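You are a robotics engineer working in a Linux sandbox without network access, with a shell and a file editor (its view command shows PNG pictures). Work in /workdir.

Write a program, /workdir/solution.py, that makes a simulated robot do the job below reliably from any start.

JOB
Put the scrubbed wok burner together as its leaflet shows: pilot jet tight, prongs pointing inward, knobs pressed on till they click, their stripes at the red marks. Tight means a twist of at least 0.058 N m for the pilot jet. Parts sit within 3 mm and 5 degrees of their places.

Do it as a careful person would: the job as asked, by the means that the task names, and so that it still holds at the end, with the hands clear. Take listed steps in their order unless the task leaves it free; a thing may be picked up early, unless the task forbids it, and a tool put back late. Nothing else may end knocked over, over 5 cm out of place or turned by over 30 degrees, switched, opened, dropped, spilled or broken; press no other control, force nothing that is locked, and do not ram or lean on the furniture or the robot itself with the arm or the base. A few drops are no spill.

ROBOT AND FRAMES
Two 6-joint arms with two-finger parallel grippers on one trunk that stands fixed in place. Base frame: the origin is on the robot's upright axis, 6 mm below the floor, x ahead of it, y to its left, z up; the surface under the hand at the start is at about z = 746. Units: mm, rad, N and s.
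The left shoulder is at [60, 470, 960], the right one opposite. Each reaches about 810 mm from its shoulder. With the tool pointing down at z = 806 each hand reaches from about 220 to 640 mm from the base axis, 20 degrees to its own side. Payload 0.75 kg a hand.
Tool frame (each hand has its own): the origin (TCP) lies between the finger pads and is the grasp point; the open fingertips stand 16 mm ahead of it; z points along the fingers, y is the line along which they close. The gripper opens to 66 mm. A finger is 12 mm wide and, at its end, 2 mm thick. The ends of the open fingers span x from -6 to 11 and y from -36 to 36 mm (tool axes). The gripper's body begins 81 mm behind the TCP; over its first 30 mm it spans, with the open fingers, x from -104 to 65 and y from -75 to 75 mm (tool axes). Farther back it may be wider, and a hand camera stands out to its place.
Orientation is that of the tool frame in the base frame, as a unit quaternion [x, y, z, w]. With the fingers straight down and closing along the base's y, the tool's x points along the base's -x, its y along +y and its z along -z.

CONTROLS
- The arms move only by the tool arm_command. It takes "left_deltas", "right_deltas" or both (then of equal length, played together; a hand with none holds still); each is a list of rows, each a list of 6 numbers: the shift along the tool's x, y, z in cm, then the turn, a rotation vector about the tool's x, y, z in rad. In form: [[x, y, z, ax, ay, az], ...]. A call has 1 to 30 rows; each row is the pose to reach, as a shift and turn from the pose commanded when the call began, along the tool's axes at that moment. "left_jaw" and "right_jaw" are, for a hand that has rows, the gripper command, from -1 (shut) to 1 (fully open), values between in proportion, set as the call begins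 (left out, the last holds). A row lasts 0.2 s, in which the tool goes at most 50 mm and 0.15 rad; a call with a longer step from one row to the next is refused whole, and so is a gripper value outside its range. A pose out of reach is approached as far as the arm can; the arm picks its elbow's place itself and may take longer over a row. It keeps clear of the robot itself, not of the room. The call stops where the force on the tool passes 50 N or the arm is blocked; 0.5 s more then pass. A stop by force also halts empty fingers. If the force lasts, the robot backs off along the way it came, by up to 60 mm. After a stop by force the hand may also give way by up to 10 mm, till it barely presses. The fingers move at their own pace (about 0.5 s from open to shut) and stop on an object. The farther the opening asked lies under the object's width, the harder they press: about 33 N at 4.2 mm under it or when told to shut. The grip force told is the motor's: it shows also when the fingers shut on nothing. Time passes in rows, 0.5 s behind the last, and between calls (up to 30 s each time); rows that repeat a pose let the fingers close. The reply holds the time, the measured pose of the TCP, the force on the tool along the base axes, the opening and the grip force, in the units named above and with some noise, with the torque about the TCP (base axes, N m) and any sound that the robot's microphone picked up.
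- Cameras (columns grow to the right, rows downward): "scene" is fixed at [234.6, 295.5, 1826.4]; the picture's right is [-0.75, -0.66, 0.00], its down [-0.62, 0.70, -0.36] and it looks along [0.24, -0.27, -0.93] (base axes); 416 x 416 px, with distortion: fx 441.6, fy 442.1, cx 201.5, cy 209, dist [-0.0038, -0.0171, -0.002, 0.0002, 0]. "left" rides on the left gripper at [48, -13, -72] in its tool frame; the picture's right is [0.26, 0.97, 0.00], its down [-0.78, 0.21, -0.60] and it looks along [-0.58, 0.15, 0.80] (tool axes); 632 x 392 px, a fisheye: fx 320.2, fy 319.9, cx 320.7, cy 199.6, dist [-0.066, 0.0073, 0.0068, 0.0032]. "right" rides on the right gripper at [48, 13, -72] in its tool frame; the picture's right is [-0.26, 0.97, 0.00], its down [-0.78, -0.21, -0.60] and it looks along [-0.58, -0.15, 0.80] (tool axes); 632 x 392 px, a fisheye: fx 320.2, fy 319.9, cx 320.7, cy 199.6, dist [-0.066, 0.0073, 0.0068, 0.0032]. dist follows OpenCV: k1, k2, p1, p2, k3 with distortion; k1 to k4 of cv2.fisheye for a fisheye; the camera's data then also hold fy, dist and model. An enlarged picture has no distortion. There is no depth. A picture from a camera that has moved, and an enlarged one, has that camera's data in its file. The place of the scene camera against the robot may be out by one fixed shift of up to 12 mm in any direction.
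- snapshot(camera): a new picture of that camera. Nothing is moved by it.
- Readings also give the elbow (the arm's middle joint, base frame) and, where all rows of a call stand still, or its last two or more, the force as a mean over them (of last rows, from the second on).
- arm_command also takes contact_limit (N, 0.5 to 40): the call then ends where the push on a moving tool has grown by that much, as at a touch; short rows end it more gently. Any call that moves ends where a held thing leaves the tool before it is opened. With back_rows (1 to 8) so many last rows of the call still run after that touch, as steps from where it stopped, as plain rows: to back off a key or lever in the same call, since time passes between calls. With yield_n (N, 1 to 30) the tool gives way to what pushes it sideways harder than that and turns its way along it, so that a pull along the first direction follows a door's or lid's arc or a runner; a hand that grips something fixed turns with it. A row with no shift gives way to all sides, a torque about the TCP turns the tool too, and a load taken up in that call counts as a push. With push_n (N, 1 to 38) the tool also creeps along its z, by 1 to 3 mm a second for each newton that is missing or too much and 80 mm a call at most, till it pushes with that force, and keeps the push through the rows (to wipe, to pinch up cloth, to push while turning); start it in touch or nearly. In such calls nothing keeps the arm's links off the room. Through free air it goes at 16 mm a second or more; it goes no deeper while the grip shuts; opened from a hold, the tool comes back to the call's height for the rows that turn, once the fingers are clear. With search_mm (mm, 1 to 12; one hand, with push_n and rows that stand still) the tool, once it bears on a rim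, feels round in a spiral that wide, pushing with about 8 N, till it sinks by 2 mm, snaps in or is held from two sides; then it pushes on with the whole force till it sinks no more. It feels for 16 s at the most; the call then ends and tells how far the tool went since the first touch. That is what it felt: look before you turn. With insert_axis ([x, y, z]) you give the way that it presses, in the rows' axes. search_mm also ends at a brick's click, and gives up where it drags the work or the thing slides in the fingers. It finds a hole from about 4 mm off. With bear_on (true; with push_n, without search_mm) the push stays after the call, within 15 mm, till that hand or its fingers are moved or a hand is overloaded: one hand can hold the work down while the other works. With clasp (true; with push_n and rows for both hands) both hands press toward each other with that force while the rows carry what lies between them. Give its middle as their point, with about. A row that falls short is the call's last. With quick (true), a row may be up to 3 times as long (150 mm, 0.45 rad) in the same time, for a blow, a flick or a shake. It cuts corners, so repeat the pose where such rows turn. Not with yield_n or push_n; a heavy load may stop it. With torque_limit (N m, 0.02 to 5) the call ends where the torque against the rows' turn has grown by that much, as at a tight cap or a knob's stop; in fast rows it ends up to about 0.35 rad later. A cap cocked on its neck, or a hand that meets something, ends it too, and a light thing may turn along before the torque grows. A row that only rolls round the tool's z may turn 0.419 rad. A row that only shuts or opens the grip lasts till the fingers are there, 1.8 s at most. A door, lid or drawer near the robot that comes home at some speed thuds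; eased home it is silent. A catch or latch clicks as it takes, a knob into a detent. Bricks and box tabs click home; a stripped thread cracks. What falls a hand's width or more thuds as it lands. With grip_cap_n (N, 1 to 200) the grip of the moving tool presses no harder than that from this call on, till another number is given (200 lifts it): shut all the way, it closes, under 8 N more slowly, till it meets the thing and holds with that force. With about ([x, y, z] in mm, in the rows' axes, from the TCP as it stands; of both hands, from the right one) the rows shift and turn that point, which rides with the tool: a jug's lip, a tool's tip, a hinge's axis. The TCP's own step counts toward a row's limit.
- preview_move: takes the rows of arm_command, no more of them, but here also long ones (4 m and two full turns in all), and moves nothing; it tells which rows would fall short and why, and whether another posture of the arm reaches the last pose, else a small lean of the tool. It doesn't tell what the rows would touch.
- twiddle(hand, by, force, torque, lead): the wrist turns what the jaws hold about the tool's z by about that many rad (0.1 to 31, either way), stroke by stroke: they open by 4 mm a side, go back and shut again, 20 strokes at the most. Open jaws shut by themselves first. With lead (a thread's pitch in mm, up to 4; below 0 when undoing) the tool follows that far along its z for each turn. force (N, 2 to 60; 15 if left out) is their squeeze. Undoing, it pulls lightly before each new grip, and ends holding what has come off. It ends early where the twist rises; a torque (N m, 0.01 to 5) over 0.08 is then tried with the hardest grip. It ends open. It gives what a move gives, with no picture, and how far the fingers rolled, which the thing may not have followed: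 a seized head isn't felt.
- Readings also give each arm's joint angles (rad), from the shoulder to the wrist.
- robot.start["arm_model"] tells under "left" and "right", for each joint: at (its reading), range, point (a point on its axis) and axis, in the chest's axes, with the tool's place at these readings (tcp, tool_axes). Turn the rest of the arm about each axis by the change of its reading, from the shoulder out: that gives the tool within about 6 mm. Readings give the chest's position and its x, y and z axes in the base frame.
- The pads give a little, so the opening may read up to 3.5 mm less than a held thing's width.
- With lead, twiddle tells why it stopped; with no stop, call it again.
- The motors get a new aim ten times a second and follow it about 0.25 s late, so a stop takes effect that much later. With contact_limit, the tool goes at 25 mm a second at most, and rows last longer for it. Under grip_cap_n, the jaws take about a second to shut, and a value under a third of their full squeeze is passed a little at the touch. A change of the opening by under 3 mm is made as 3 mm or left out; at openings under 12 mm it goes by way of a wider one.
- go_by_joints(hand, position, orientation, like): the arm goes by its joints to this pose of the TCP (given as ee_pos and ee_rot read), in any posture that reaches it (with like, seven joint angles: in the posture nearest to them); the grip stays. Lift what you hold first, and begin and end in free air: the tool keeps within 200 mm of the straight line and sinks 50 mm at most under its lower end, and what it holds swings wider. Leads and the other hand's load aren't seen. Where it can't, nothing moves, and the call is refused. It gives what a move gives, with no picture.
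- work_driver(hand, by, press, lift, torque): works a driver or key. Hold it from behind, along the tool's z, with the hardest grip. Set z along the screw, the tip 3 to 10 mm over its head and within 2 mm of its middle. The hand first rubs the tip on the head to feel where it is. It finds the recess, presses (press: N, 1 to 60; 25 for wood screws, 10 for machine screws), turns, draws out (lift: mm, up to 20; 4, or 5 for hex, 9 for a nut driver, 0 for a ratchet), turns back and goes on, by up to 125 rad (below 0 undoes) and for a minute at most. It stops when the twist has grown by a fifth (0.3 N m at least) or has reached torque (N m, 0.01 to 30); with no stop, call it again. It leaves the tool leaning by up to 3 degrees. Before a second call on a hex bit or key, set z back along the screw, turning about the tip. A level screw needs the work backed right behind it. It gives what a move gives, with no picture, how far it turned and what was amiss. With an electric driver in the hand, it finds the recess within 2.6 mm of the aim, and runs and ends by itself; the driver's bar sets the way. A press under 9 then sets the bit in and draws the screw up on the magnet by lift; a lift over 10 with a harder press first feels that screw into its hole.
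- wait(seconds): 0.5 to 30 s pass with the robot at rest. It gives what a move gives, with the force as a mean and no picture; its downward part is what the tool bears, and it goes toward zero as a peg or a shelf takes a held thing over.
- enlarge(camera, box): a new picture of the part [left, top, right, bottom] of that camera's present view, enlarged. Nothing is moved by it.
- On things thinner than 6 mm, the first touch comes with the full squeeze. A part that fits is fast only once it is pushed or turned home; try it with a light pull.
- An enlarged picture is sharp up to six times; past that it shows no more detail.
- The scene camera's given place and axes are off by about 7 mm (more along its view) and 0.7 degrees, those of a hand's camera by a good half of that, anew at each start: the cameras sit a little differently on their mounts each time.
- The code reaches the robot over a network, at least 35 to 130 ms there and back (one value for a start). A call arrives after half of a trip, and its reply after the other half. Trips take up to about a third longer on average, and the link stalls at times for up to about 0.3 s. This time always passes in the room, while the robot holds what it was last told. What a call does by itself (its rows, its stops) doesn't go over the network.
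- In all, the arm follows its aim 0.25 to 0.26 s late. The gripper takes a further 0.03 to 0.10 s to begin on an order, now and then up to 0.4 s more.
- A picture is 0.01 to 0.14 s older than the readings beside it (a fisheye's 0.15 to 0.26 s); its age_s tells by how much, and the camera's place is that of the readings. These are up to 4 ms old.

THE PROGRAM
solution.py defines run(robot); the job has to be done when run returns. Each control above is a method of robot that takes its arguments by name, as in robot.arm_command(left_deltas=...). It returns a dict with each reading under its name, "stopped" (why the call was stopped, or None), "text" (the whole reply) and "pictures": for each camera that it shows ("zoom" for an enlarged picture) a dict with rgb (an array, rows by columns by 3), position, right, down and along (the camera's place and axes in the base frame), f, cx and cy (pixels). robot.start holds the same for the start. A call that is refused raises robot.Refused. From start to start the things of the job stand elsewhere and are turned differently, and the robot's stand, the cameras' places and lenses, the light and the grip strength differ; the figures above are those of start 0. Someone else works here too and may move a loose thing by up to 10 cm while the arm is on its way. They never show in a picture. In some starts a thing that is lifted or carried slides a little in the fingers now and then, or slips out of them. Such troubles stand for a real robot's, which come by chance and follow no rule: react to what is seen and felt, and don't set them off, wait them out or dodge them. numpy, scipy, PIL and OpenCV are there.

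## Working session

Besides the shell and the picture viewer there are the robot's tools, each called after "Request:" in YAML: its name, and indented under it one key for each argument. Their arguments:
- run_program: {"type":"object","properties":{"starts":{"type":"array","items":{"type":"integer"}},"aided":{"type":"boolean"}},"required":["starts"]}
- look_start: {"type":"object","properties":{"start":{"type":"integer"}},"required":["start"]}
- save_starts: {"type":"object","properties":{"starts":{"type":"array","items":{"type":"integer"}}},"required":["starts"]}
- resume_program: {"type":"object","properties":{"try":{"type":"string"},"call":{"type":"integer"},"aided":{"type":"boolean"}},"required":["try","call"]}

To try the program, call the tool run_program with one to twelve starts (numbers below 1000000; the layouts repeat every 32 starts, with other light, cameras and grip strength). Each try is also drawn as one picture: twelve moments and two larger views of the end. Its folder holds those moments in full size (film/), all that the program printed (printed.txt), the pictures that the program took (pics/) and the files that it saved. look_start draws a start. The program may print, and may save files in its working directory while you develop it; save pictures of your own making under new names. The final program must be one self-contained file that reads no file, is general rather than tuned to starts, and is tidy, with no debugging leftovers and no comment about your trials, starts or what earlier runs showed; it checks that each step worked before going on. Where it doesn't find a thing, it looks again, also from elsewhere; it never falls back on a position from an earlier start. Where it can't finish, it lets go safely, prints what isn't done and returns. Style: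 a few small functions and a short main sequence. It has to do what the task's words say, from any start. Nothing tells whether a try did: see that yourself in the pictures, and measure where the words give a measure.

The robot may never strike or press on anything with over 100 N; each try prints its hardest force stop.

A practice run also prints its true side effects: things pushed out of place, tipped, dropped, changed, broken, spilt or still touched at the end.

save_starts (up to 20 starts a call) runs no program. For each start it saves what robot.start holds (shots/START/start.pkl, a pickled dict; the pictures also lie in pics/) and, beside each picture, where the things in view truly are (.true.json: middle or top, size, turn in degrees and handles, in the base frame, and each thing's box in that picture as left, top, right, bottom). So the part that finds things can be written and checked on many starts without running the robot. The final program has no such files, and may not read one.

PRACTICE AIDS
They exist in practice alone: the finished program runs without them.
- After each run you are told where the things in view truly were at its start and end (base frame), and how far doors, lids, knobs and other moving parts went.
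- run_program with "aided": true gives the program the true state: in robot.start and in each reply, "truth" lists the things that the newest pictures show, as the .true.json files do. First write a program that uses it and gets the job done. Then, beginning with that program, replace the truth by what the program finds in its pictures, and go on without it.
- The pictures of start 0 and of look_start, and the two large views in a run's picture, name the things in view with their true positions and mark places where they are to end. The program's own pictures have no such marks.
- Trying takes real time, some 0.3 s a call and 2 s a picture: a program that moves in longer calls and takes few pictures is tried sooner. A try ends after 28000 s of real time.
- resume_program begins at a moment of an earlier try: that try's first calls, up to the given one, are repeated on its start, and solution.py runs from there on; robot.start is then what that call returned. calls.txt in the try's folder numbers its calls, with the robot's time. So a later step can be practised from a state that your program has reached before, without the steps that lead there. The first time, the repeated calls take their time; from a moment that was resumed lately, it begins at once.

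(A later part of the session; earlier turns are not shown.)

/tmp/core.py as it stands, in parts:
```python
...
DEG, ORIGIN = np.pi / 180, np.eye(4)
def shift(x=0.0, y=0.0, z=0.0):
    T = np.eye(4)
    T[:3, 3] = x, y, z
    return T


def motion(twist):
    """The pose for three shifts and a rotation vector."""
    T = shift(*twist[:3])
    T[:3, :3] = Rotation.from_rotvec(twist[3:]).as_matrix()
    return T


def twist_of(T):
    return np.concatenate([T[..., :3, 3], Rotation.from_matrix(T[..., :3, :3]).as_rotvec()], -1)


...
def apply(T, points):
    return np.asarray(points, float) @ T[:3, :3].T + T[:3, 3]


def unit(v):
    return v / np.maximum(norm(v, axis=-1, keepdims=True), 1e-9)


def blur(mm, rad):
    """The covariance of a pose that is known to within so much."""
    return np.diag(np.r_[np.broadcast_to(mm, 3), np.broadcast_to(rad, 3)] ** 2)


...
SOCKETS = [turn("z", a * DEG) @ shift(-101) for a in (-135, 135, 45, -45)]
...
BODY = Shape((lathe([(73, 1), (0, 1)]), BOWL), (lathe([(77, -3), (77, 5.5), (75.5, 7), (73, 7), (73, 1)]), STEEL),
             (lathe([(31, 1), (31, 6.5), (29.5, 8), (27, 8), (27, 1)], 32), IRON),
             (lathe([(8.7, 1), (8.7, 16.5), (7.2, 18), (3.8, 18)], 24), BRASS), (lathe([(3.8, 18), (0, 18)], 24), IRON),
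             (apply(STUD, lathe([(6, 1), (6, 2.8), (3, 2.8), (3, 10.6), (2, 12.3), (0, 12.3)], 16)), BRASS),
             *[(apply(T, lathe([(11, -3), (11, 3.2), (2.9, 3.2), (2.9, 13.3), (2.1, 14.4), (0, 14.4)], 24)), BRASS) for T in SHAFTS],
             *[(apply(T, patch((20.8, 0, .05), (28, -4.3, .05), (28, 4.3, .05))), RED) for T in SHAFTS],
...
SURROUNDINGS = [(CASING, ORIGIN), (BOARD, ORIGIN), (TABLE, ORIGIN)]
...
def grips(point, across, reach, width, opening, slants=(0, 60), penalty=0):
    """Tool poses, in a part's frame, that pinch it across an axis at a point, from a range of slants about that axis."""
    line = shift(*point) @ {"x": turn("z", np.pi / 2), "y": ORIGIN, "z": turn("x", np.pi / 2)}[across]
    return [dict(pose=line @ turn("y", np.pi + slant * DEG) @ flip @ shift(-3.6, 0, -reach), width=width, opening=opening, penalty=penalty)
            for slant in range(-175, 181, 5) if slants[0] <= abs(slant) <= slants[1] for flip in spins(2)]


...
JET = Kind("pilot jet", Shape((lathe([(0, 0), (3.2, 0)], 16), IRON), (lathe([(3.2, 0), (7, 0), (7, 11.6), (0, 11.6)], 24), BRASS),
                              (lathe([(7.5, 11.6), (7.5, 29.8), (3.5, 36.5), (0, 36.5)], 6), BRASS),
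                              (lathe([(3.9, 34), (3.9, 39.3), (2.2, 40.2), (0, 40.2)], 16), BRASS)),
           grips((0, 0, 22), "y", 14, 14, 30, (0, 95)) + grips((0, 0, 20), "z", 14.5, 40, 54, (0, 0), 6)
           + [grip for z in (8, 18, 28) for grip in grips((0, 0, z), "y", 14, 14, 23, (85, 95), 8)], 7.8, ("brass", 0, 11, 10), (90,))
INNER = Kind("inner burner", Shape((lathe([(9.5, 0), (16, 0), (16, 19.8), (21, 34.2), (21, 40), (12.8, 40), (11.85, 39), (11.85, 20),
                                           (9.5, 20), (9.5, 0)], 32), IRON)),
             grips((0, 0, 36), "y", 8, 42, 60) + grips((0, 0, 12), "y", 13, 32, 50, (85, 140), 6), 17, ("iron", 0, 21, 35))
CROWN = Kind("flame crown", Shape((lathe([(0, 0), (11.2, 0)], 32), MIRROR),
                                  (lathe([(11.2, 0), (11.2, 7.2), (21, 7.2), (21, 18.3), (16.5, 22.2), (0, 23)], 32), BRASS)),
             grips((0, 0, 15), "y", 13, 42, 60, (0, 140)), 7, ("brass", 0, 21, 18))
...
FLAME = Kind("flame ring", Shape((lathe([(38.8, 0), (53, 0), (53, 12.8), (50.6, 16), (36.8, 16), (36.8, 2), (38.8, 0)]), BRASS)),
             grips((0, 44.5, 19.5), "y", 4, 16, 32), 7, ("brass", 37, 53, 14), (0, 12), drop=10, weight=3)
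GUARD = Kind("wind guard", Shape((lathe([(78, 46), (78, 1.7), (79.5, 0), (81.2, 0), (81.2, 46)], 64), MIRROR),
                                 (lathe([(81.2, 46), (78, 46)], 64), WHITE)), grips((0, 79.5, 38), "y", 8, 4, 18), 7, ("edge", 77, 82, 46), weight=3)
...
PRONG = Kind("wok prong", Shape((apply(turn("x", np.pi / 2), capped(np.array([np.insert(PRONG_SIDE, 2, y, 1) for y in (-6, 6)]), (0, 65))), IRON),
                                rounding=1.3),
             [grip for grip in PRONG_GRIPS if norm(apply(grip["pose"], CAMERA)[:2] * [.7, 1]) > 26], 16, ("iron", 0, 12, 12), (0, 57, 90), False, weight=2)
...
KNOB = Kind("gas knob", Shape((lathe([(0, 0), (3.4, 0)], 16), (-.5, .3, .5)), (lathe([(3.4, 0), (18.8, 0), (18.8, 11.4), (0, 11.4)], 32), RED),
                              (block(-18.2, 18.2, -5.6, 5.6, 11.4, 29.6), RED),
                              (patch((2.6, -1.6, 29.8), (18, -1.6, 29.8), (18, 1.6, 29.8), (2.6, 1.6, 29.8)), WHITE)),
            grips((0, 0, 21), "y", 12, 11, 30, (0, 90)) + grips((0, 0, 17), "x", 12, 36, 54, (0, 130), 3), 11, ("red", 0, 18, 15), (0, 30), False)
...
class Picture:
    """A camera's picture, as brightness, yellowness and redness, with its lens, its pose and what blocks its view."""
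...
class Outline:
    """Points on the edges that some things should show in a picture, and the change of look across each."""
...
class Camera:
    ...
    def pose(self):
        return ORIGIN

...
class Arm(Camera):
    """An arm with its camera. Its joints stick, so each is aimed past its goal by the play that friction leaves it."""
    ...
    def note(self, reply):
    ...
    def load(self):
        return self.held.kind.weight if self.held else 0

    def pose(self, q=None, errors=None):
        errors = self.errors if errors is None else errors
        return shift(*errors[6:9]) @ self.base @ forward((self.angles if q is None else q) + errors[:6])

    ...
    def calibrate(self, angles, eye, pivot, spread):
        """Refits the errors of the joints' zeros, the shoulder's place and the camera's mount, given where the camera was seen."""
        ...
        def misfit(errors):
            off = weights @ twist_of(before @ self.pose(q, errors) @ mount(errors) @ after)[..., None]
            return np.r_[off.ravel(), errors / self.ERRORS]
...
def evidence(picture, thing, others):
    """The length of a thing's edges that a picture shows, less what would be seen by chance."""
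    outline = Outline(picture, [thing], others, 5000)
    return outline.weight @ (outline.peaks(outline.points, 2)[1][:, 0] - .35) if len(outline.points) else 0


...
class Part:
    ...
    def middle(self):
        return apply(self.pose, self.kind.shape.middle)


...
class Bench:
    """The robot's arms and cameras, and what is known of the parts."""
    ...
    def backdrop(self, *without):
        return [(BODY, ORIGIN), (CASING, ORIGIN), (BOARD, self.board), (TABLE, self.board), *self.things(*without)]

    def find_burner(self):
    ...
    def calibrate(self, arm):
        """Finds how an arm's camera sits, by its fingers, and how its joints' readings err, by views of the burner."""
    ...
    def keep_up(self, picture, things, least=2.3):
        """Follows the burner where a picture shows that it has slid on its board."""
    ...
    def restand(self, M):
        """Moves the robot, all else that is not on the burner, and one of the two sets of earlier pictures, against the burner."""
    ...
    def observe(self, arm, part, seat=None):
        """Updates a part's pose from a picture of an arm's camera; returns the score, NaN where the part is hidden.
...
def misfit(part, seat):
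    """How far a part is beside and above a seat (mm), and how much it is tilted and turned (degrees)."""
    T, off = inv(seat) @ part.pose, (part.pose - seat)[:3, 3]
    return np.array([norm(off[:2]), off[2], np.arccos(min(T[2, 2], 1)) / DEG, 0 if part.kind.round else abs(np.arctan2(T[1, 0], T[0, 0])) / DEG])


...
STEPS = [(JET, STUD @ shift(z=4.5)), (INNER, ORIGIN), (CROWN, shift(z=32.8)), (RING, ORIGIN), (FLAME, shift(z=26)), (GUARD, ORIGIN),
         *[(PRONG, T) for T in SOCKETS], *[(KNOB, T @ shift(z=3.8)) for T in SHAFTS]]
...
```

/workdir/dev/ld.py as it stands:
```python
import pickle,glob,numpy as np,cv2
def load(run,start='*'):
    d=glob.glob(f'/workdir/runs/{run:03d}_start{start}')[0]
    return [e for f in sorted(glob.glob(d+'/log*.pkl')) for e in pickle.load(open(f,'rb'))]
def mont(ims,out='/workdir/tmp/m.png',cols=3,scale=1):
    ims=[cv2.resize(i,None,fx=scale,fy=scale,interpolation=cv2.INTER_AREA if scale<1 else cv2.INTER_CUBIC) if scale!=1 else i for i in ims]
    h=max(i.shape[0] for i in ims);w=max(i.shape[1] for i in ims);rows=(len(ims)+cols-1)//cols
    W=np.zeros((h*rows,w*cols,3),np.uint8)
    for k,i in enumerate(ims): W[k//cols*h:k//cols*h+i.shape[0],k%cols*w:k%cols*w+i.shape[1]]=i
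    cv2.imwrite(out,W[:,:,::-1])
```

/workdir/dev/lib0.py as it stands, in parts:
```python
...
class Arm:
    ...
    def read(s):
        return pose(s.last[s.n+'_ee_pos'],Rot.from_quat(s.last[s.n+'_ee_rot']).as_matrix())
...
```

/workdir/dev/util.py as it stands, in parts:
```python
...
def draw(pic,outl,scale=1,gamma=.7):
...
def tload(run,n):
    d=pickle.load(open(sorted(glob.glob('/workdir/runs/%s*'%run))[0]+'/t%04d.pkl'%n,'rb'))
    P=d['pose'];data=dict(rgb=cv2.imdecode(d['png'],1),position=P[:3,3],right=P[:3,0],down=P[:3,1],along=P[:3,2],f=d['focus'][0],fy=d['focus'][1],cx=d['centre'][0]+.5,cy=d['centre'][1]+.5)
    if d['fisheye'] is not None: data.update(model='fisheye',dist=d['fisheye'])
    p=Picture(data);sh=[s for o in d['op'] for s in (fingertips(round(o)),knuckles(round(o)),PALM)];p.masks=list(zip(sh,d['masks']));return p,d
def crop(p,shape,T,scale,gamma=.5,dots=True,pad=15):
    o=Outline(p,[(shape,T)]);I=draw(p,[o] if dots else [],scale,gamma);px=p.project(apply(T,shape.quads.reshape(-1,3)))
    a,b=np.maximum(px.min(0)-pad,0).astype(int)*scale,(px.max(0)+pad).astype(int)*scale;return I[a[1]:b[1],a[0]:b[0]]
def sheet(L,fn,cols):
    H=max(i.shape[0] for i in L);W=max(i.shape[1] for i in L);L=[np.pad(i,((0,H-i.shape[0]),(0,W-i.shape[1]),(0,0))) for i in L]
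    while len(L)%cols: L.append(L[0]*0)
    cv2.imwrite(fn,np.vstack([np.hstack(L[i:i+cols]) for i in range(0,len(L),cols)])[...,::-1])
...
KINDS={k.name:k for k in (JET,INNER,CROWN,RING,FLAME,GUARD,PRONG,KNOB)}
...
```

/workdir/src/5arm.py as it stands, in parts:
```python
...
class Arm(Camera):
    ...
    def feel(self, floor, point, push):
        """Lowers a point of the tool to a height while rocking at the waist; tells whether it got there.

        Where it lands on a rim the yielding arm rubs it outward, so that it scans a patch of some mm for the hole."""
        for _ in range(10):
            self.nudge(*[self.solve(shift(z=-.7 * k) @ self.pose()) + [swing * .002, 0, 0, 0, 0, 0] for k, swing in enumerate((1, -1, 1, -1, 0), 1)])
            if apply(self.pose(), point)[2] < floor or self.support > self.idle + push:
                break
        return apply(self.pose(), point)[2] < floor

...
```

View /workdir/tmp/m.png

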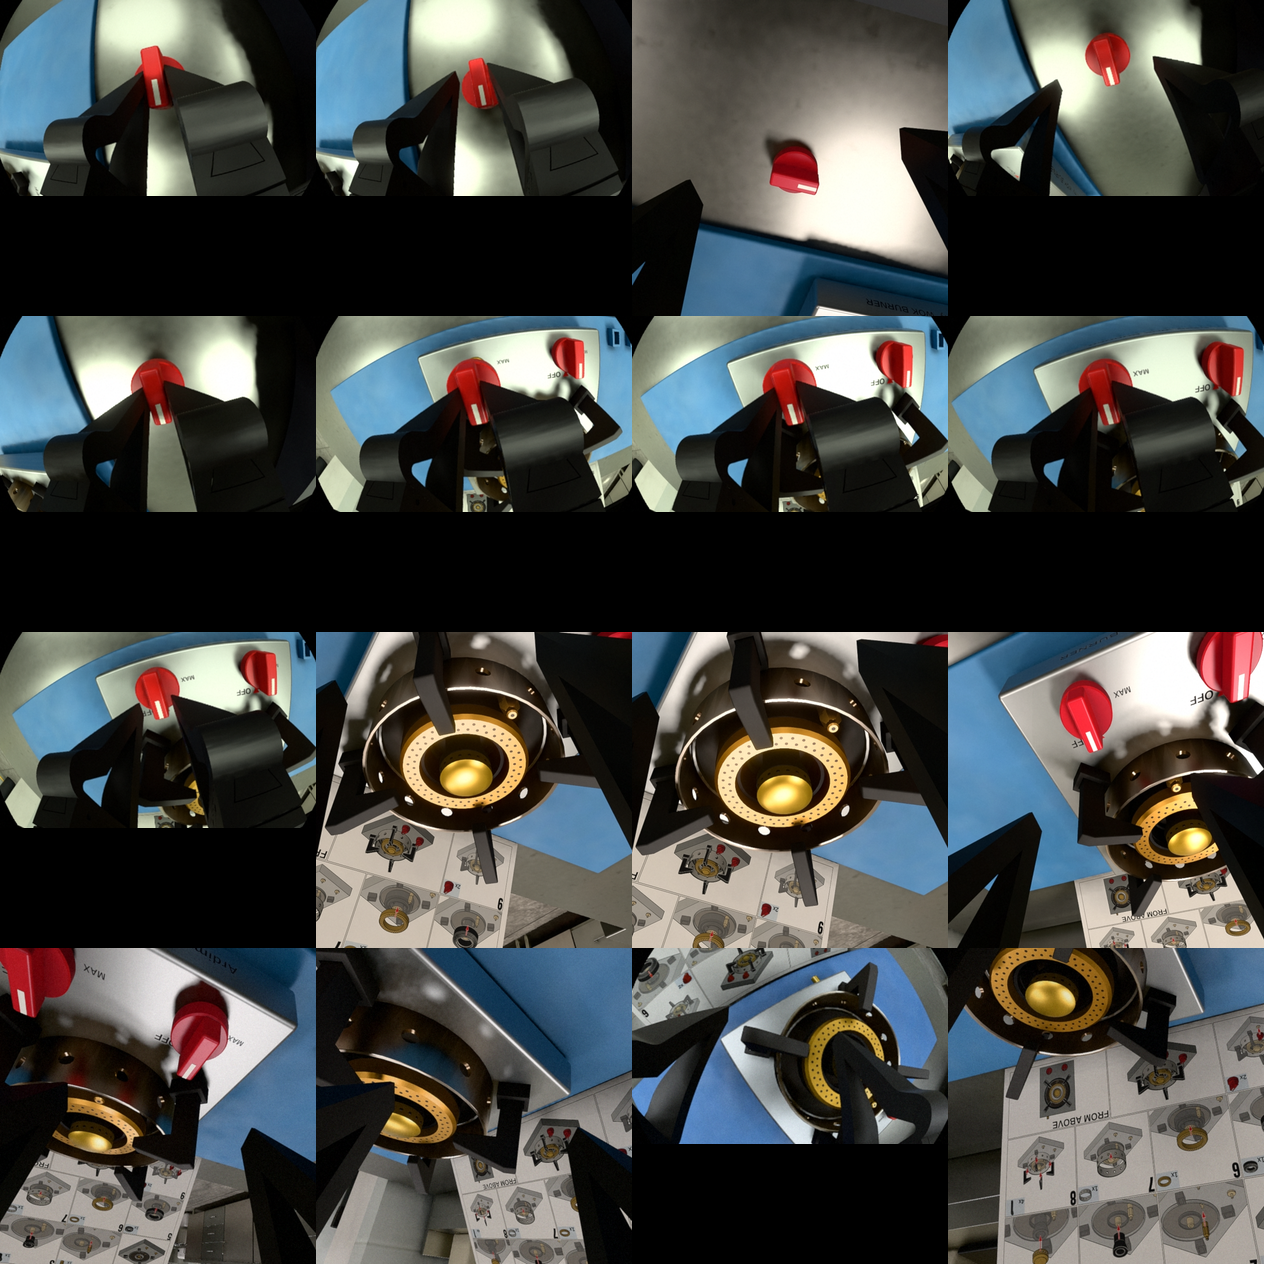

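Request:
save_starts:
  starts: [66]

```text
shots/66: start.pkl, pics/000_scene.true.json, pics/000_right.true.json, pics/000_left.true.json
```

```bash
cd /workdir && cat runs/046_start66/pics/1097_zoom.json; echo; cat runs/046_start66/pics/1100_left.json; echo; cat dev/util.py | head -40; ls runs/046_start66/pics/*.png | sed 's/.*\///; s/.png//' | sort -n | head -50 | tr '\n' ' '
```

```text
{"position": [517.8, 191.7, 961.4], "right": [0.7253, 0.675, -0.1356], "down": [0.3829, -0.2318, 0.8942], "along": [0.5722, -0.7005, -0.4265], "f": 500.2, "cx": 374.0, "cy": 412.7, "age_s": 0.256}
{"position": [627.1, 57.3, 1001.2], "right": [-0.5695, -0.8029, 0.1764], "down": [-0.8216, 0.5627, -0.0913], "along": [-0.026, -0.1968, -0.9801], "f": 320.2, "cx": 320.7, "cy": 199.6, "fy": 319.9, "dist": [-0.066, 0.0073, 0.0068, 0.0032], "model": "fisheye", "age_s": 0.229}
import sys,pickle,glob,time
sys.path.insert(0,'/tmp');sys.path.insert(1,'/workdir/dev')
from core import *
from ld import mont
np.set_printoptions(suppress=True,linewidth=200,precision=2)
def draw(pic,outl,scale=1,gamma=.7):
    I=(255*(pic.rgb/255.)**gamma).astype('u1')
    if scale!=1: I=cv2.resize(I,None,fx=scale,fy=scale,interpolation=cv2.INTER_CUBIC)
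    for o in outl:
        if not len(o.points): continue
        pl,st=o.peaks(o.points,3);now=pic.project(o.points)
        good=(st*np.exp(-(pl-(now*o.normal).sum(1)[:,None])**2/4.5)).max(1)
        for p,g in zip(now,good): cv2.circle(I,tuple(int(v) for v in ((p+.5)*scale-.5)*16),12,(0,255,0) if g>.4 else (255,0,255),-1,cv2.LINE_AA,4)
    return I
import json
def world(s):
    t=[t for t in json.load(open(f'/workdir/shots/{s}/pics/000_scene.true.json'))['things'] if 'body' in t['name']][0]
    return inv(shift(*t['centre'][:2],t['foot_top_z'][0]+45)@turn('z',(t['yaw']+90)*DEG)@shift(17.5))
def tload(run,n):
    d=pickle.load(open(sorted(glob.glob('/workdir/runs/%s*'%run))[0]+'/t%04d.pkl'%n,'rb'))
    P=d['pose'];data=dict(rgb=cv2.imdecode(d['png'],1),position=P[:3,3],right=P[:3,0],down=P[:3,1],along=P[:3,2],f=d['focus'][0],fy=d['focus'][1],cx=d['centre'][0]+.5,cy=d['centre'][1]+.5)
    if d['fisheye'] is not None: data.update(model='fisheye',dist=d['fisheye'])
    p=Picture(data);sh=[s for o in d['op'] for s in (fingertips(round(o)),knuckles(round(o)),PALM)];p.masks=list(zip(sh,d['masks']));return p,d
def crop(p,shape,T,scale,gamma=.5,dots=True,pad=15):
    o=Outline(p,[(shape,T)]);I=draw(p,[o] if dots else [],scale,gamma);px=p.project(apply(T,shape.quads.reshape(-1,3)))
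    a,b=np.maximum(px.min(0)-pad,0).astype(int)*scale,(px.max(0)+pad).astype(int)*scale;return I[a[1]:b[1],a[0]:b[0]]
def sheet(L,fn,cols):
    H=max(i.shape[0] for i in L);W=max(i.shape[1] for i in L);L=[np.pad(i,((0,H-i.shape[0]),(0,W-i.shape[1]),(0,0))) for i in L]
    while len(L)%cols: L.append(L[0]*0)
    cv2.imwrite(fn,np.vstack([np.hstack(L[i:i+cols]) for i in range(0,len(L),cols)])[...,::-1])
import re
KINDS={k.name:k for k in (JET,INNER,CROWN,RING,FLAME,GUARD,PRONG,KNOB)}
def tracks(runs,kind,lo=.5):
    """(run,n,picture,d,true middle,true tilt)"""
    for run in runs:
        for l in open(sorted(glob.glob('/workdir/runs/%s*'%run))[0]+'/log.txt'):
            m=re.match(r'\[(\d+)\] +track %s (\S+) .*truth\[(.*)\] t(\d+)'%kind.name,l)
            if m and float(m[2])>lo:
                off=np.array(m[3].split(),float)
                if norm(off)<9:
000_left 000_right 000_scene 006_zoom 007_zoom 009_zoom 010_zoom 011_zoom 012_zoom 013_zoom 014_zoom 015_zoom 016_zoom 017_zoom 018_zoom 019_zoom 020_zoom 022_zoom 023_zoom 024_zoom 025_zoom 026_zoom 031_left 032_zoom 034_left 035_zoom 038_left 039_zoom 041_left 042_zoom 045_left 046_zoom 052_right 053_zoom 055_right 056_zoom 059_right 060_zoom 062_right 063_zoom 066_right 067_zoom 074_zoom 078_right 094_right 098_right 110_right 116_zoom 120_left 132_left 
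```

```bash
cd /workdir/dev && cat > rp.py <<'E'
"""replay of a tidy run's pictures: R=Replay(run,start); b=R.bench(); R.goto(b,n)"""
from util import *
import os,core
class Replay:
    class Refused(Exception): pass
    def __init__(s,run,start):
        s.start=pickle.load(open(f'/workdir/shots/{start}/start.pkl','rb'));s.reply=dict(s.start)
        s.files=sorted(glob.glob(f'/workdir/runs/{run}_start{start}/pics/*.png'),key=lambda f:int(os.path.basename(f).split('_')[0]))[3:];s.k=0
        s.nums=[int(os.path.basename(f).split('_')[0]) for f in s.files]
        s.mounts={}
        for n in('left','right'):
            T=shift(*s.start[n+'_ee_pos']);T[:3,:3]=Rotation.from_quat(s.start[n+'_ee_rot']).as_matrix();s.mounts[n]=inv(T)@Picture(s.start['pictures'][n]).given
    def data(s,k): return dict(json.load(open(s.files[k][:-3]+'json')),rgb=cv2.imread(s.files[k])[...,::-1].copy())
    def at(s,n):
        T=Picture(s.data(s.k)).given@inv(s.mounts[n]);s.reply=dict(s.reply,**{n+'_ee_pos':T[:3,3],n+'_ee_rot':Rotation.from_matrix(T[:3,:3]).as_quat()});return s.reply
    def snapshot(s,**k): s.k+=1;return dict(pictures=dict(a=s.data(s.k-1)))
    enlarge=snapshot
    def bench(s):
        b=Bench(s);Arm.follow=lambda a,*x,**k:a.note(s.at(a.name))
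        for a in b.arms: a.angles=np.array([1.2*a.side,-.35,2.05,0,1.44,0])
        b.find_burner()
        for a in b.arms:
            s.k=[i for i,f in enumerate(s.files) if f.endswith(a.name+'.png')][0];b.calibrate(a);a.angles=np.array([1.2*a.side,-.35,2.05,0,1.44,0])
        return b
    def goto(s,arm,n): s.k=s.nums.index(n);arm.note(s.at(arm.name))
def assembled(b):
    for kind,seat in STEPS:
        p=[p for p in b.parts if p.kind is kind and p.seat is None][0];p.pose=p.seat=seat
def tw(T): return twist_of(T)*[1,1,1,57.3,57.3,57.3]
E
cat > r1.py <<'E'
from rp import *
R=Replay('046',66);b=R.bench();assembled(b);L=b.arms[0]
_f=core.fit
def fit(p,t,*a,**k):
    r=_f(p,t,*a,**k)
    if t[0][0] is BODY: print(' body fit %.2f'%r[1],tw(r[0]))
    return r
core.fit=fit
out=[]
for n,k in((1094,3),(1097,0)):
    p=[p for p in b.parts if p.seat is SOCKETS[k]][0];print(p.pose[:3,3]);R.goto(L,n)
    rocking=np.r_[3*p.pose[:3,0],.06*p.pose[:3,1]];p.spread=blur(.5,.01)+blur((2,2,.5),.01)+np.outer(rocking,rocking)
    print(n,b.observe(L,p,p.seat),misfit(p,p.seat))
    out.append(draw(L.latest,[Outline(L.latest,[(p.kind.shape,p.pose)],b.backdrop(p)),Outline(L.latest,b.backdrop()[:2],b.backdrop()[2:])]))
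sheet(out,'/workdir/tmp/m.png',2)
E
OMP_NUM_THREADS=1 python r1.py
```

```text
[-71.42  71.42   0.  ]
 body fit 0.54 [-1.86 -1.15  0.    0.    0.   -0.14]
 body fit 0.54 [ 1.33 -0.23 -1.5  -0.01  0.12 -0.15]
1094 0.7318929681618731 [0.34 0.   0.57 1.79]
[71.42 71.42  0.  ]
 body fit 0.58 [ 0.75  0.73 -0.   -0.    0.   -0.27]
 body fit 0.74 [ 1.43  0.09 -1.16  0.12 -0.01  0.06]
1097 0.6720716923449862 [0.26 0.   0.4  0.45]
```

View /workdir/tmp/m.png

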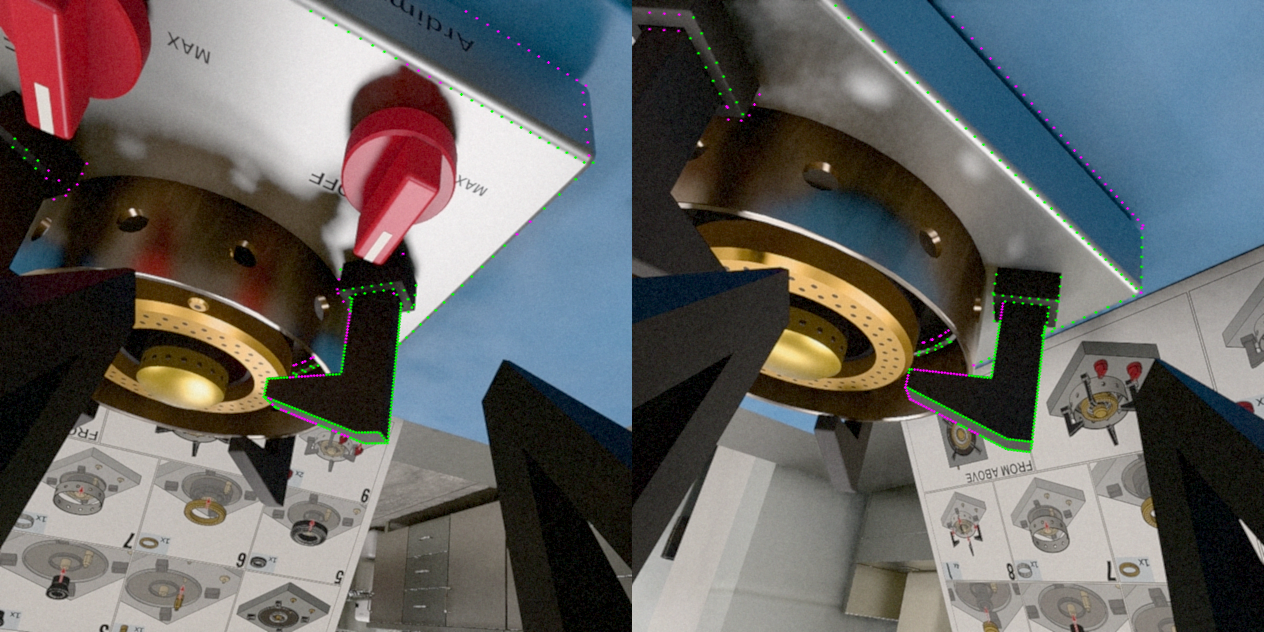

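```bash
cd /workdir/dev && cat > r2.py <<'E'
from rp import *
R=Replay('046',66);b=R.bench();assembled(b);L,Rr=b.arms
P=[[p for p in b.parts if p.seat is S][0] for S in SOCKETS];K={p.kind:p for p in b.parts}
_f=core.fit
def fit(p,t,*a,**k):
    r=_f(p,t,*a,**k)
    if t[0][0] is BODY: print('    body fit %.2f'%r[1],tw(r[0]),'sd',np.sqrt(np.diag(r[2]))[[0,1,5]]*[1,1,57])
    return r
core.fit=fit
for n,a,p in ((1082,Rr,K[KNOB]),(1085,Rr,K[CROWN]),(1086,Rr,K[FLAME]),(1089,Rr,P[2]),(1094,L,P[3]),(1097,L,P[0]),(1100,L,P[0]),(1123,L,P[0]),(1149,Rr,P[0]),(1157,Rr,P[0]),(1240,Rr,P[0])):
    R.goto(a,n);pic=a.snapshot();ray=unit(pic.pose[:3,:3]@np.r_[((pic.size-1)/2-pic.centre)/pic.focus,1]);e=pic.pose[:3,3]
    print(n,'tcp',a.pose()[:3,3],'aim',e+ray*((p.middle()-e)@ray),'middle',p.middle())
    b.keep_up(pic,b.backdrop(),1000)
E
OMP_NUM_THREADS=1 python r2.py
```

```text
1082 tcp [-124.79  -47.94   63.33] aim [-104.46  -55.48   35.03] middle [-131.   -50.    18.7]
    body fit 0.67 [-0.54  0.92  0.    0.   -0.   -0.09] sd [0.14 0.43 0.11]
1085 tcp [-106.35  -84.51  151.37] aim [ 4.47 11.61 56.51] middle [ 0.   0.  44.3]
    body fit 0.57 [ 0.86  0.68  0.    0.   -0.    0.06] sd [0.28 0.18 0.18]
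1086 tcp [-106.35  -84.51  151.37] aim [ 2.24  8.81 41.4 ] middle [ 0.  0. 34.]
    body fit 0.56 [ 0.73  0.52  0.    0.   -0.   -0.01] sd [0.25 0.16 0.14]
1089 tcp [-139.98  -33.7   141.92] aim [-73.5  -57.07  29.44] middle [-59.04 -59.04  41.  ]
    body fit 0.67 [-0.54  0.12  0.   -0.   -0.   -0.2 ] sd [0.17 0.21 0.13]
1094 tcp [-171.46   23.7   119.85] aim [-64.5   46.84  28.87] middle [-59.04  59.04  41.  ]
    body fit 0.54 [-1.9  -1.17  0.    0.    0.   -0.17] sd [0.24 0.36 0.19]
1097 tcp [-11.81 153.81 119.58] aim [41.47 57.22 29.41] middle [59.04 59.04 41.  ]
    body fit 0.58 [ 0.74  0.76 -0.   -0.    0.   -0.25] sd [0.24 0.15 0.14]
1100 tcp [ 54.04  64.77 113.93] aim [52.27 46.89 43.29] middle [59.04 59.04 41.  ]
    body fit 0.69 [-0.04 -0.06 -0.   -0.    0.    0.03] sd [0.16 0.17 0.15]
1123 tcp [-127.04  170.63  230.52] aim [ 85.44  23.89 108.23] middle [59.04 59.04 41.  ]
    body fit 0.56 [ 2.2  -0.89 -0.    0.   -0.   -0.18] sd [0.31 0.34 0.26]
1149 tcp [-67.86 -43.96 148.51] aim [63.24 63.39 49.87] middle [59.04 59.04 41.  ]
    body fit 0.53 [ 0.64 -0.   -0.   -0.   -0.    0.14] sd [0.27 0.18 0.37]
1157 tcp [-67.2  -44.18 157.68] aim [57.54 60.43 40.56] middle [59.04 59.04 41.  ]
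    body fit 0.52 [ 0.85 -0.43  0.    0.   -0.   -0.  ] sd [0.23 0.15 0.22]
1240 tcp [-87.09 -98.1  202.33] aim [67.43 58.84 47.72] middle [59.04 59.04 41.  ]
    body fit 0.48 [ 1.75  1.72  0.    0.   -0.   -0.48] sd [0.2  0.22 0.24]
    body fit 0.49 [ 1.79  1.73  0.    0.   -0.   -0.49] sd [0.19 0.21 0.21]
```

```bash
cd /workdir/dev && cat > r3.py <<'E'
from rp import *
R=Replay('046',66);b=R.bench();assembled(b);L,Rr=b.arms
P=[[p for p in b.parts if p.seat is S][0] for S in SOCKETS]
_f=core.fit;log=[]
def fit(p,t,*a,**k):
    r=_f(p,t,*a,**k)
    if t[0][0] is BODY: log.append('%.2f %s'%(r[1],np.round(tw(r[0])[[0,1,2,5]],1)))
    return r
core.fit=fit
S0=b.stand;rng=np.random.default_rng(0);p=P[0];out=[]
for i in range(16):
    b.restand(motion(rng.normal(size=6)*[1.5,1.5,0,0,0,.005])@S0@inv(b.stand));R.goto(L,1097);log.clear()
    p.pose=p.seat@motion(rng.normal(size=6)*[.4,.4,0,.01,.01,.02])
    rocking=np.r_[3*p.pose[:3,0],.06*p.pose[:3,1]];p.spread=blur(.5,.01)+blur((2,2,.5),.01)+np.outer(rocking,rocking)
    s=b.observe(L,p,p.seat);print('%.2f'%s,misfit(p,p.seat),log)
E
OMP_NUM_THREADS=1 python r3.py
```

```text
0.67 [0.27 0.   0.39 0.42] ['0.58 [ 0.8  0.5 -0.  -0.2]', '0.73 [ 1.6 -0.1 -1.1  0.1]']
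0.68 [0.31 0.24 1.04 0.31] ['0.58 [-2.7  0.4 -0.  -0.3]', '0.76 [ 0.6 -0.6 -1.1  0.2]']
0.68 [0.32 0.13 0.69 0.32] ['0.58 [ 2.2  0.8 -0.  -0.2]', '0.74 [ 0.7 -0.6 -1.   0.3]']
0.68 [ 0.44 -0.08  0.65  1.88] ['0.58 [-0.3  0.4 -0.   0.2]', '0.73 [ 0.5 -0.2 -1.1  0.4]']
0.61 [5.35 0.5  2.27 0.32] ['0.55 [ 3.2  2.7 -0.  -0.1]', '0.75 [ 0.9 -0.5 -0.9  0.3]']
0.68 [ 0.86 -0.21  0.67  0.57] ['0.59 [ 0.1 -1.  -0.  -0.3]', '0.74 [ 0.8 -1.6 -1.1 -0. ]']
0.68 [0.31 0.   0.58 0.34] ['0.56 [ 2.5 -0.4 -0.  -0. ]', '0.74 [ 0.5 -0.5 -1.   0.3]']
0.68 [ 0.48 -0.05  0.43  0.96] ['0.59 [-1.2  1.5 -0.   0.2]', '0.74 [-0.5  0.9 -1.   0.4]']
0.68 [1.09 0.08 0.4  0.56] ['0.58 [ 1.1 -0.3 -0.  -0. ]', '0.73 [ 1.5 -0.7 -0.9  0.2]']
0.61 [4.91 0.45 1.91 1.72] ['0.59 [-2.6  1.3 -0.  -0.2]', '0.74 [ 0.7 -0.7 -1.1  0.2]']
0.68 [0.83 0.07 0.29 0.22] ['0.57 [ 1.9  2.1 -0.  -0.5]', '0.74 [ 0.7 -0.5 -0.9  0.3]']
0.68 [0.21 0.06 0.66 0.36] ['0.59 [ 1.2  2.6 -0.   0.1]', '0.75 [ 0.8 -0.7 -1.1  0.3]']
0.68 [0.27 0.   0.58 0.32] ['0.58 [ 1.2  0.1 -0.   0. ]', '0.74 [ 1.8 -0.4 -0.9  0.3]']
0.68 [0.25 0.   0.42 0.42] ['0.58 [ 1.2  0.6 -0.  -0.4]', '0.73 [ 1.9 -0.  -1.1 -0. ]']
0.68 [0.3  0.   0.6  0.33] ['0.55 [ 3.1  2.1 -0.  -0.2]', '0.75 [ 0.8 -0.6 -1.   0.3]']
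0.68 [0.25 0.   0.59 0.31] ['0.59 [ 0.7 -1.  -0.  -0.1]', '0.75 [ 1.  -1.4 -0.9  0.1]']
```

```bash
cd /workdir/dev && python - <<'E'
s=open('r3.py').read()
s=s.replace("    if t[0][0] is BODY: log.append('%.2f %s'%(r[1],np.round(tw(r[0])[[0,1,2,5]],1)))","    if t[0][0] is PRONG.shape and len(a)==4: log.append(('%.2f'%r[1],tw(inv(t[0][1])@r[0]@t[0][1]),evidence(p[0],(t[0][0],r[0]@t[0][1]),a[0])))")
s+="""    if misfit(p,p.seat)[0]>3 or i==0:
        print('   free',tw(inv(p.seat)@p.pose),evidence(L.latest,(p.kind.shape,p.pose),b.backdrop(p)));out.append(crop(L.latest,PRONG.shape,p.pose,2))
sheet(out,'/workdir/tmp/m.png',3)
"""
s=s.replace("print('%.2f'%s,misfit(p,p.seat),log)","(i in(0,4,9)) and print('%.2f'%s,misfit(p,p.seat),log)").replace('range(16)','range(10)')
open('r4.py','w').write(s)
E
OMP_NUM_THREADS=1 python r4.py
```

```text
0.67 [0.27 0.   0.39 0.42] [('0.67', array([ 0.23,  0.14,  0.  ,  0.29,  0.25, -0.42]), np.float64(55.769608250234896))]
   free [ 0.23  0.14  0.    0.29  0.25 -0.42] 55.769608250234896
0.61 [5.35 0.5  2.27 0.32] [('0.67', array([ 0.27,  0.11,  0.  ,  0.55,  0.34, -0.29]), np.float64(55.56022778403174))]
   free [-0.01 -5.35  0.5  -2.2   0.55  0.33] 85.36085950292143
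0.61 [4.91 0.45 1.91 1.72] [('0.66', array([ 0.28,  0.13,  0.  ,  0.25,  0.33, -0.48]), np.float64(55.49280980758811))]
   free [-0.2  -4.91  0.45 -1.74  0.78  1.73] 84.36070502043003
```

View /workdir/tmp/m.png

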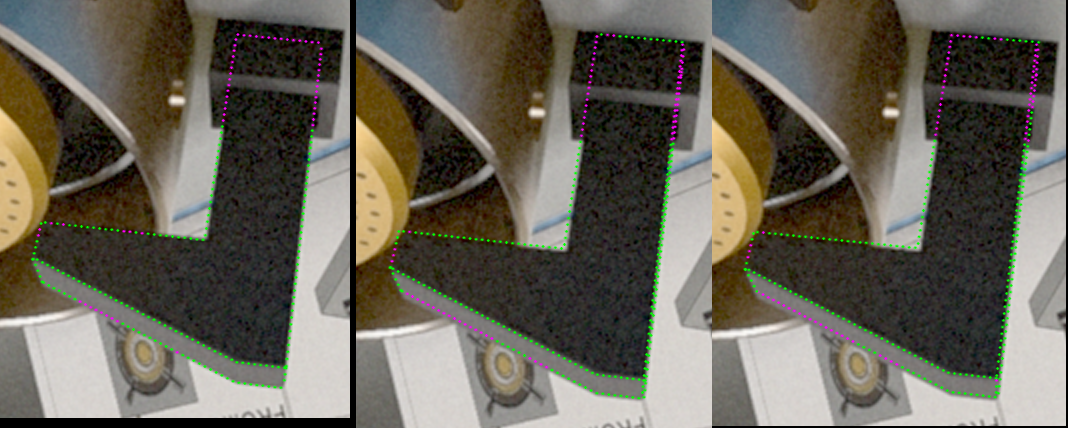

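```bash
cd /workdir/dev && cat > r5.py <<'E'
from util import *
import os
np.set_printoptions(precision=1)
N=0
for D in sorted(sum([glob.glob('/workdir/runs/%s*'%r) for r in sys.argv[1:]],[])):
    run=os.path.basename(D)
    for l in open(D+'/log.txt'):
        m=re.match(r'\[(\d+)\] +track (\w+ \w+) (\S+) .* at \[(.*?)\] .*truth\[(.*)\] t(\d+)',l)
        if not m: continue
        kind=KINDS[m[2]];at=np.array(m[4].split(),float)
        seat=min((s for k,s in STEPS if k is kind),key=lambda s:norm(s[:3,3]-at))
        if norm(seat[:3,3]-at)>25: continue
        p,d=tload(run+'/',int(m[1]));score,T,_=d['result'];sh=kind.shape
        if min(d['op'])<64 and min(d['op'])<max(g['width'] for g in kind.grips[:1])+3 and kind not in(INNER,CROWN,GUARD,JET): continue
        others=[(BODY,ORIGIN),*SURROUNDINGS]+[(KINDS[n].shape,P) for n,P in d['others']]
        play,reaches=(.05,(12,7,4,3)) if kind is PRONG else (1e-4,(7,4,3))
        M,close,_=fit([p],[(sh,seat)],others,seat[:3,3],(.5,.5,.01,play,play,.03),reaches)
        ratio=evidence(p,(sh,M@seat),others)/evidence(p,(sh,T),others);N+=1
        old=close>.4 and ratio>.82 and norm(seat[:3,3]-at)<15;new=close>.4 and (ratio>.82 or close>score)
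        if new and not old: print(run,m[1],kind.name,'%.2f %.2f r%.2f'%(score,close,ratio),'est',at-seat[:3,3],'true',apply(T,sh.middle)+np.array(m[5].split(),float)-apply(seat,sh.middle),m[6],flush=True)
print(N)
E
sed -i "s#'/workdir/runs/%s\*'%run))\[0\]+'/t%04d#('/workdir/runs/%s*'%run).replace('/*','')))[0]+'/t%04d#" util.py
(OMP_NUM_THREADS=1 python r5.py 045 041 > /tmp/a.txt 2>&1 &  OMP_NUM_THREADS=1 python r5.py 043 040 039 > /tmp/b.txt 2>&1; wait); cat /tmp/a.txt /tmp/b.txt | cut -c1-130
```

```text
041_start15 688 wok prong 0.58 0.60 r0.71 est [0.1 4.2 1.9] true [-0.5 -0.   0. ] 1
041_start15 758 wok prong 0.72 0.72 r0.74 est [-0.2 -0.7  0.5] true [1.4 0.  0. ] 0
041_start15 1069 wok prong 0.76 0.77 r0.76 est [ 0.4 -0.6  0.3] true [ 0.5  0.1 -0. ] 0
041_start19 351 burner ring 0.48 0.52 r0.76 est [-0.7 -2.6 -0.5] true [-0.2 -0.6  0.5] 0
041_start19 492 wok prong 0.68 0.71 r0.82 est [-0.6 -0.1  0. ] true [ 1.  -0.6  0. ] 0
041_start19 864 wok prong 0.68 0.69 r0.78 est [-0.2 -0.3  0.1] true [ 1.  -0.7  0. ] 0
041_start22 554 wok prong 0.61 0.63 r0.76 est [-4.7  2.4  0.5] true [-0.1 -0.7 -0. ] 1
041_start25 842 wok prong 0.71 0.72 r0.77 est [ 0.1 -0.1  0.1] true [-0.2  0.5  0. ] 0
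041_start26 755 wok prong 0.60 0.64 r0.67 est [-2.   1.5  0.6] true [ 2.5  3.  -1. ] 7
041_start28 1179 wok prong 0.75 0.76 r0.75 est [0.1 0.4 0.2] true [-0.3 -0.2  0. ] 0
041_start9 448 burner ring 0.46 0.47 r0.63 est [-0.   3.  -0.4] true [-0.5  0.8 -0.5] 0
041_start9 451 burner ring 0.66 0.69 r0.75 est [-0.7  2.6  0.8] true [-0.5  0.8 -0.5] 0
045_start35 549 wok prong 0.75 0.79 r0.74 est [ 0.1  1.2 -0.1] true [0.5 0.5 0. ] 0
045_start35 652 wok prong 0.57 0.66 r0.44 est [1.  1.1 1. ] true [0.7 1.3 0. ] 2
045_start46 423 burner ring 0.47 0.54 r0.77 est [ 0.4  2.7 -1.7] true [1.7 1.3 0.5] 0
045_start46 660 wok prong 0.56 0.57 r0.63 est [-4.1  5.6  2. ] true [1.6 0.  0. ] 0
045_start47 347 inner burner 0.74 0.74 r0.80 est [ 0.3 -0.1  0.7] true [ 0.5 -0.3  0. ] 0
045_start48 736 wok prong 0.73 0.75 r0.76 est [ 0.1 -0.1  0.2] true [-0.5 -0.6  0. ] 0
045_start59 1138 wok prong 0.77 0.78 r0.73 est [-0.9 -1.  -0. ] true [-0.7  0.9 -0. ] 0
045_start59 1229 wok prong 0.75 0.76 r0.74 est [-1.2 -0.9 -0. ] true [-0.6  0.8 -0. ] 0
865
039_start11 470 wok prong 0.70 0.72 r0.71 est [0.2 0.2 0.4] true [-0.5  0.4  0. ] 0
039_start14 603 wind guard 0.60 0.68 r0.71 est [ 2.1 -3.2  1. ] true [-0.3  1.6 -0. ] 0
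039_start3 673 wok prong 0.71 0.71 r0.76 est [-0.3  0.1  0.2] true [-0.   0.8 -0. ] 0
040_start16 632 wok prong 0.70 0.70 r0.75 est [ 0.2 -0.2  0.3] true [ 0.5 -0.6 -0. ] 0
040_start24 336 inner burner 0.41 0.45 r0.78 est [10.4 -4.8  8. ] true [0.5 0.  1. ] 0
040_start24 339 inner burner 0.26 0.52 r-12.78 est [10.5 -6.6  1.2] true [0.5 0.1 1. ] 0
040_start27 981 wok prong 0.79 0.81 r0.74 est [ 0.  -1.   0.3] true [0.2 0.6 0. ] 0
043_start30 820 wok prong 0.77 0.79 r0.75 est [ 0.2 -0.4  0.2] true [ 0.5  0.3 -0. ] 0
043_start37 330 burner ring 0.46 0.47 r0.64 est [ 0.3 -3.1 -0.5] true [ 0.5 -1.6  0.5] 0
043_start37 458 wok prong 0.62 0.64 r0.75 est [-4.8  1.7  0.4] true [-0.5 -1.7  0. ] 1
043_start37 466 wok prong 0.69 0.72 r0.72 est [ 0.1 -0.6  0. ] true [-0.5 -1.6 -0. ] 0
043_start37 799 wok prong 0.61 0.61 r0.77 est [ 0.3 -0.2 -0.1] true [-0.6  0.4  0. ] 0
043_start37 802 wok prong 0.70 0.71 r0.75 est [-0.3 -1.1  0.1] true [-0.6 -1.6 -0. ] 0
043_start38 837 wok prong 0.76 0.76 r0.77 est [ 0.4 -0.2  0. ] true [ 0.9 -0.4 -0. ] 0
043_start39 755 wok prong 0.74 0.75 r0.74 est [ 0.2 -0.1 -0. ] true [ 1.1 -1.1  0. ] 0
043_start39 1071 wok prong 0.75 0.76 r0.74 est [ 0.5 -0.2  0.1] true [ 0.3  0.1 -0. ] 0
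043_start45 410 burner ring 0.47 0.48 r0.60 est [-0.2  1.4 -1.3] true [ 1.5 -0.3  0.5] 0
043_start52 485 burner ring 0.45 0.47 r0.60 est [-0.4 -3.3 -0.5] true [ 0.5 -0.   0.5] 0
043_start61 676 wok prong 0.56 0.60 r0.74 est [-1.8 -0.1  4.2] true [ 0.9 -0.8  0. ] 1
1121
```

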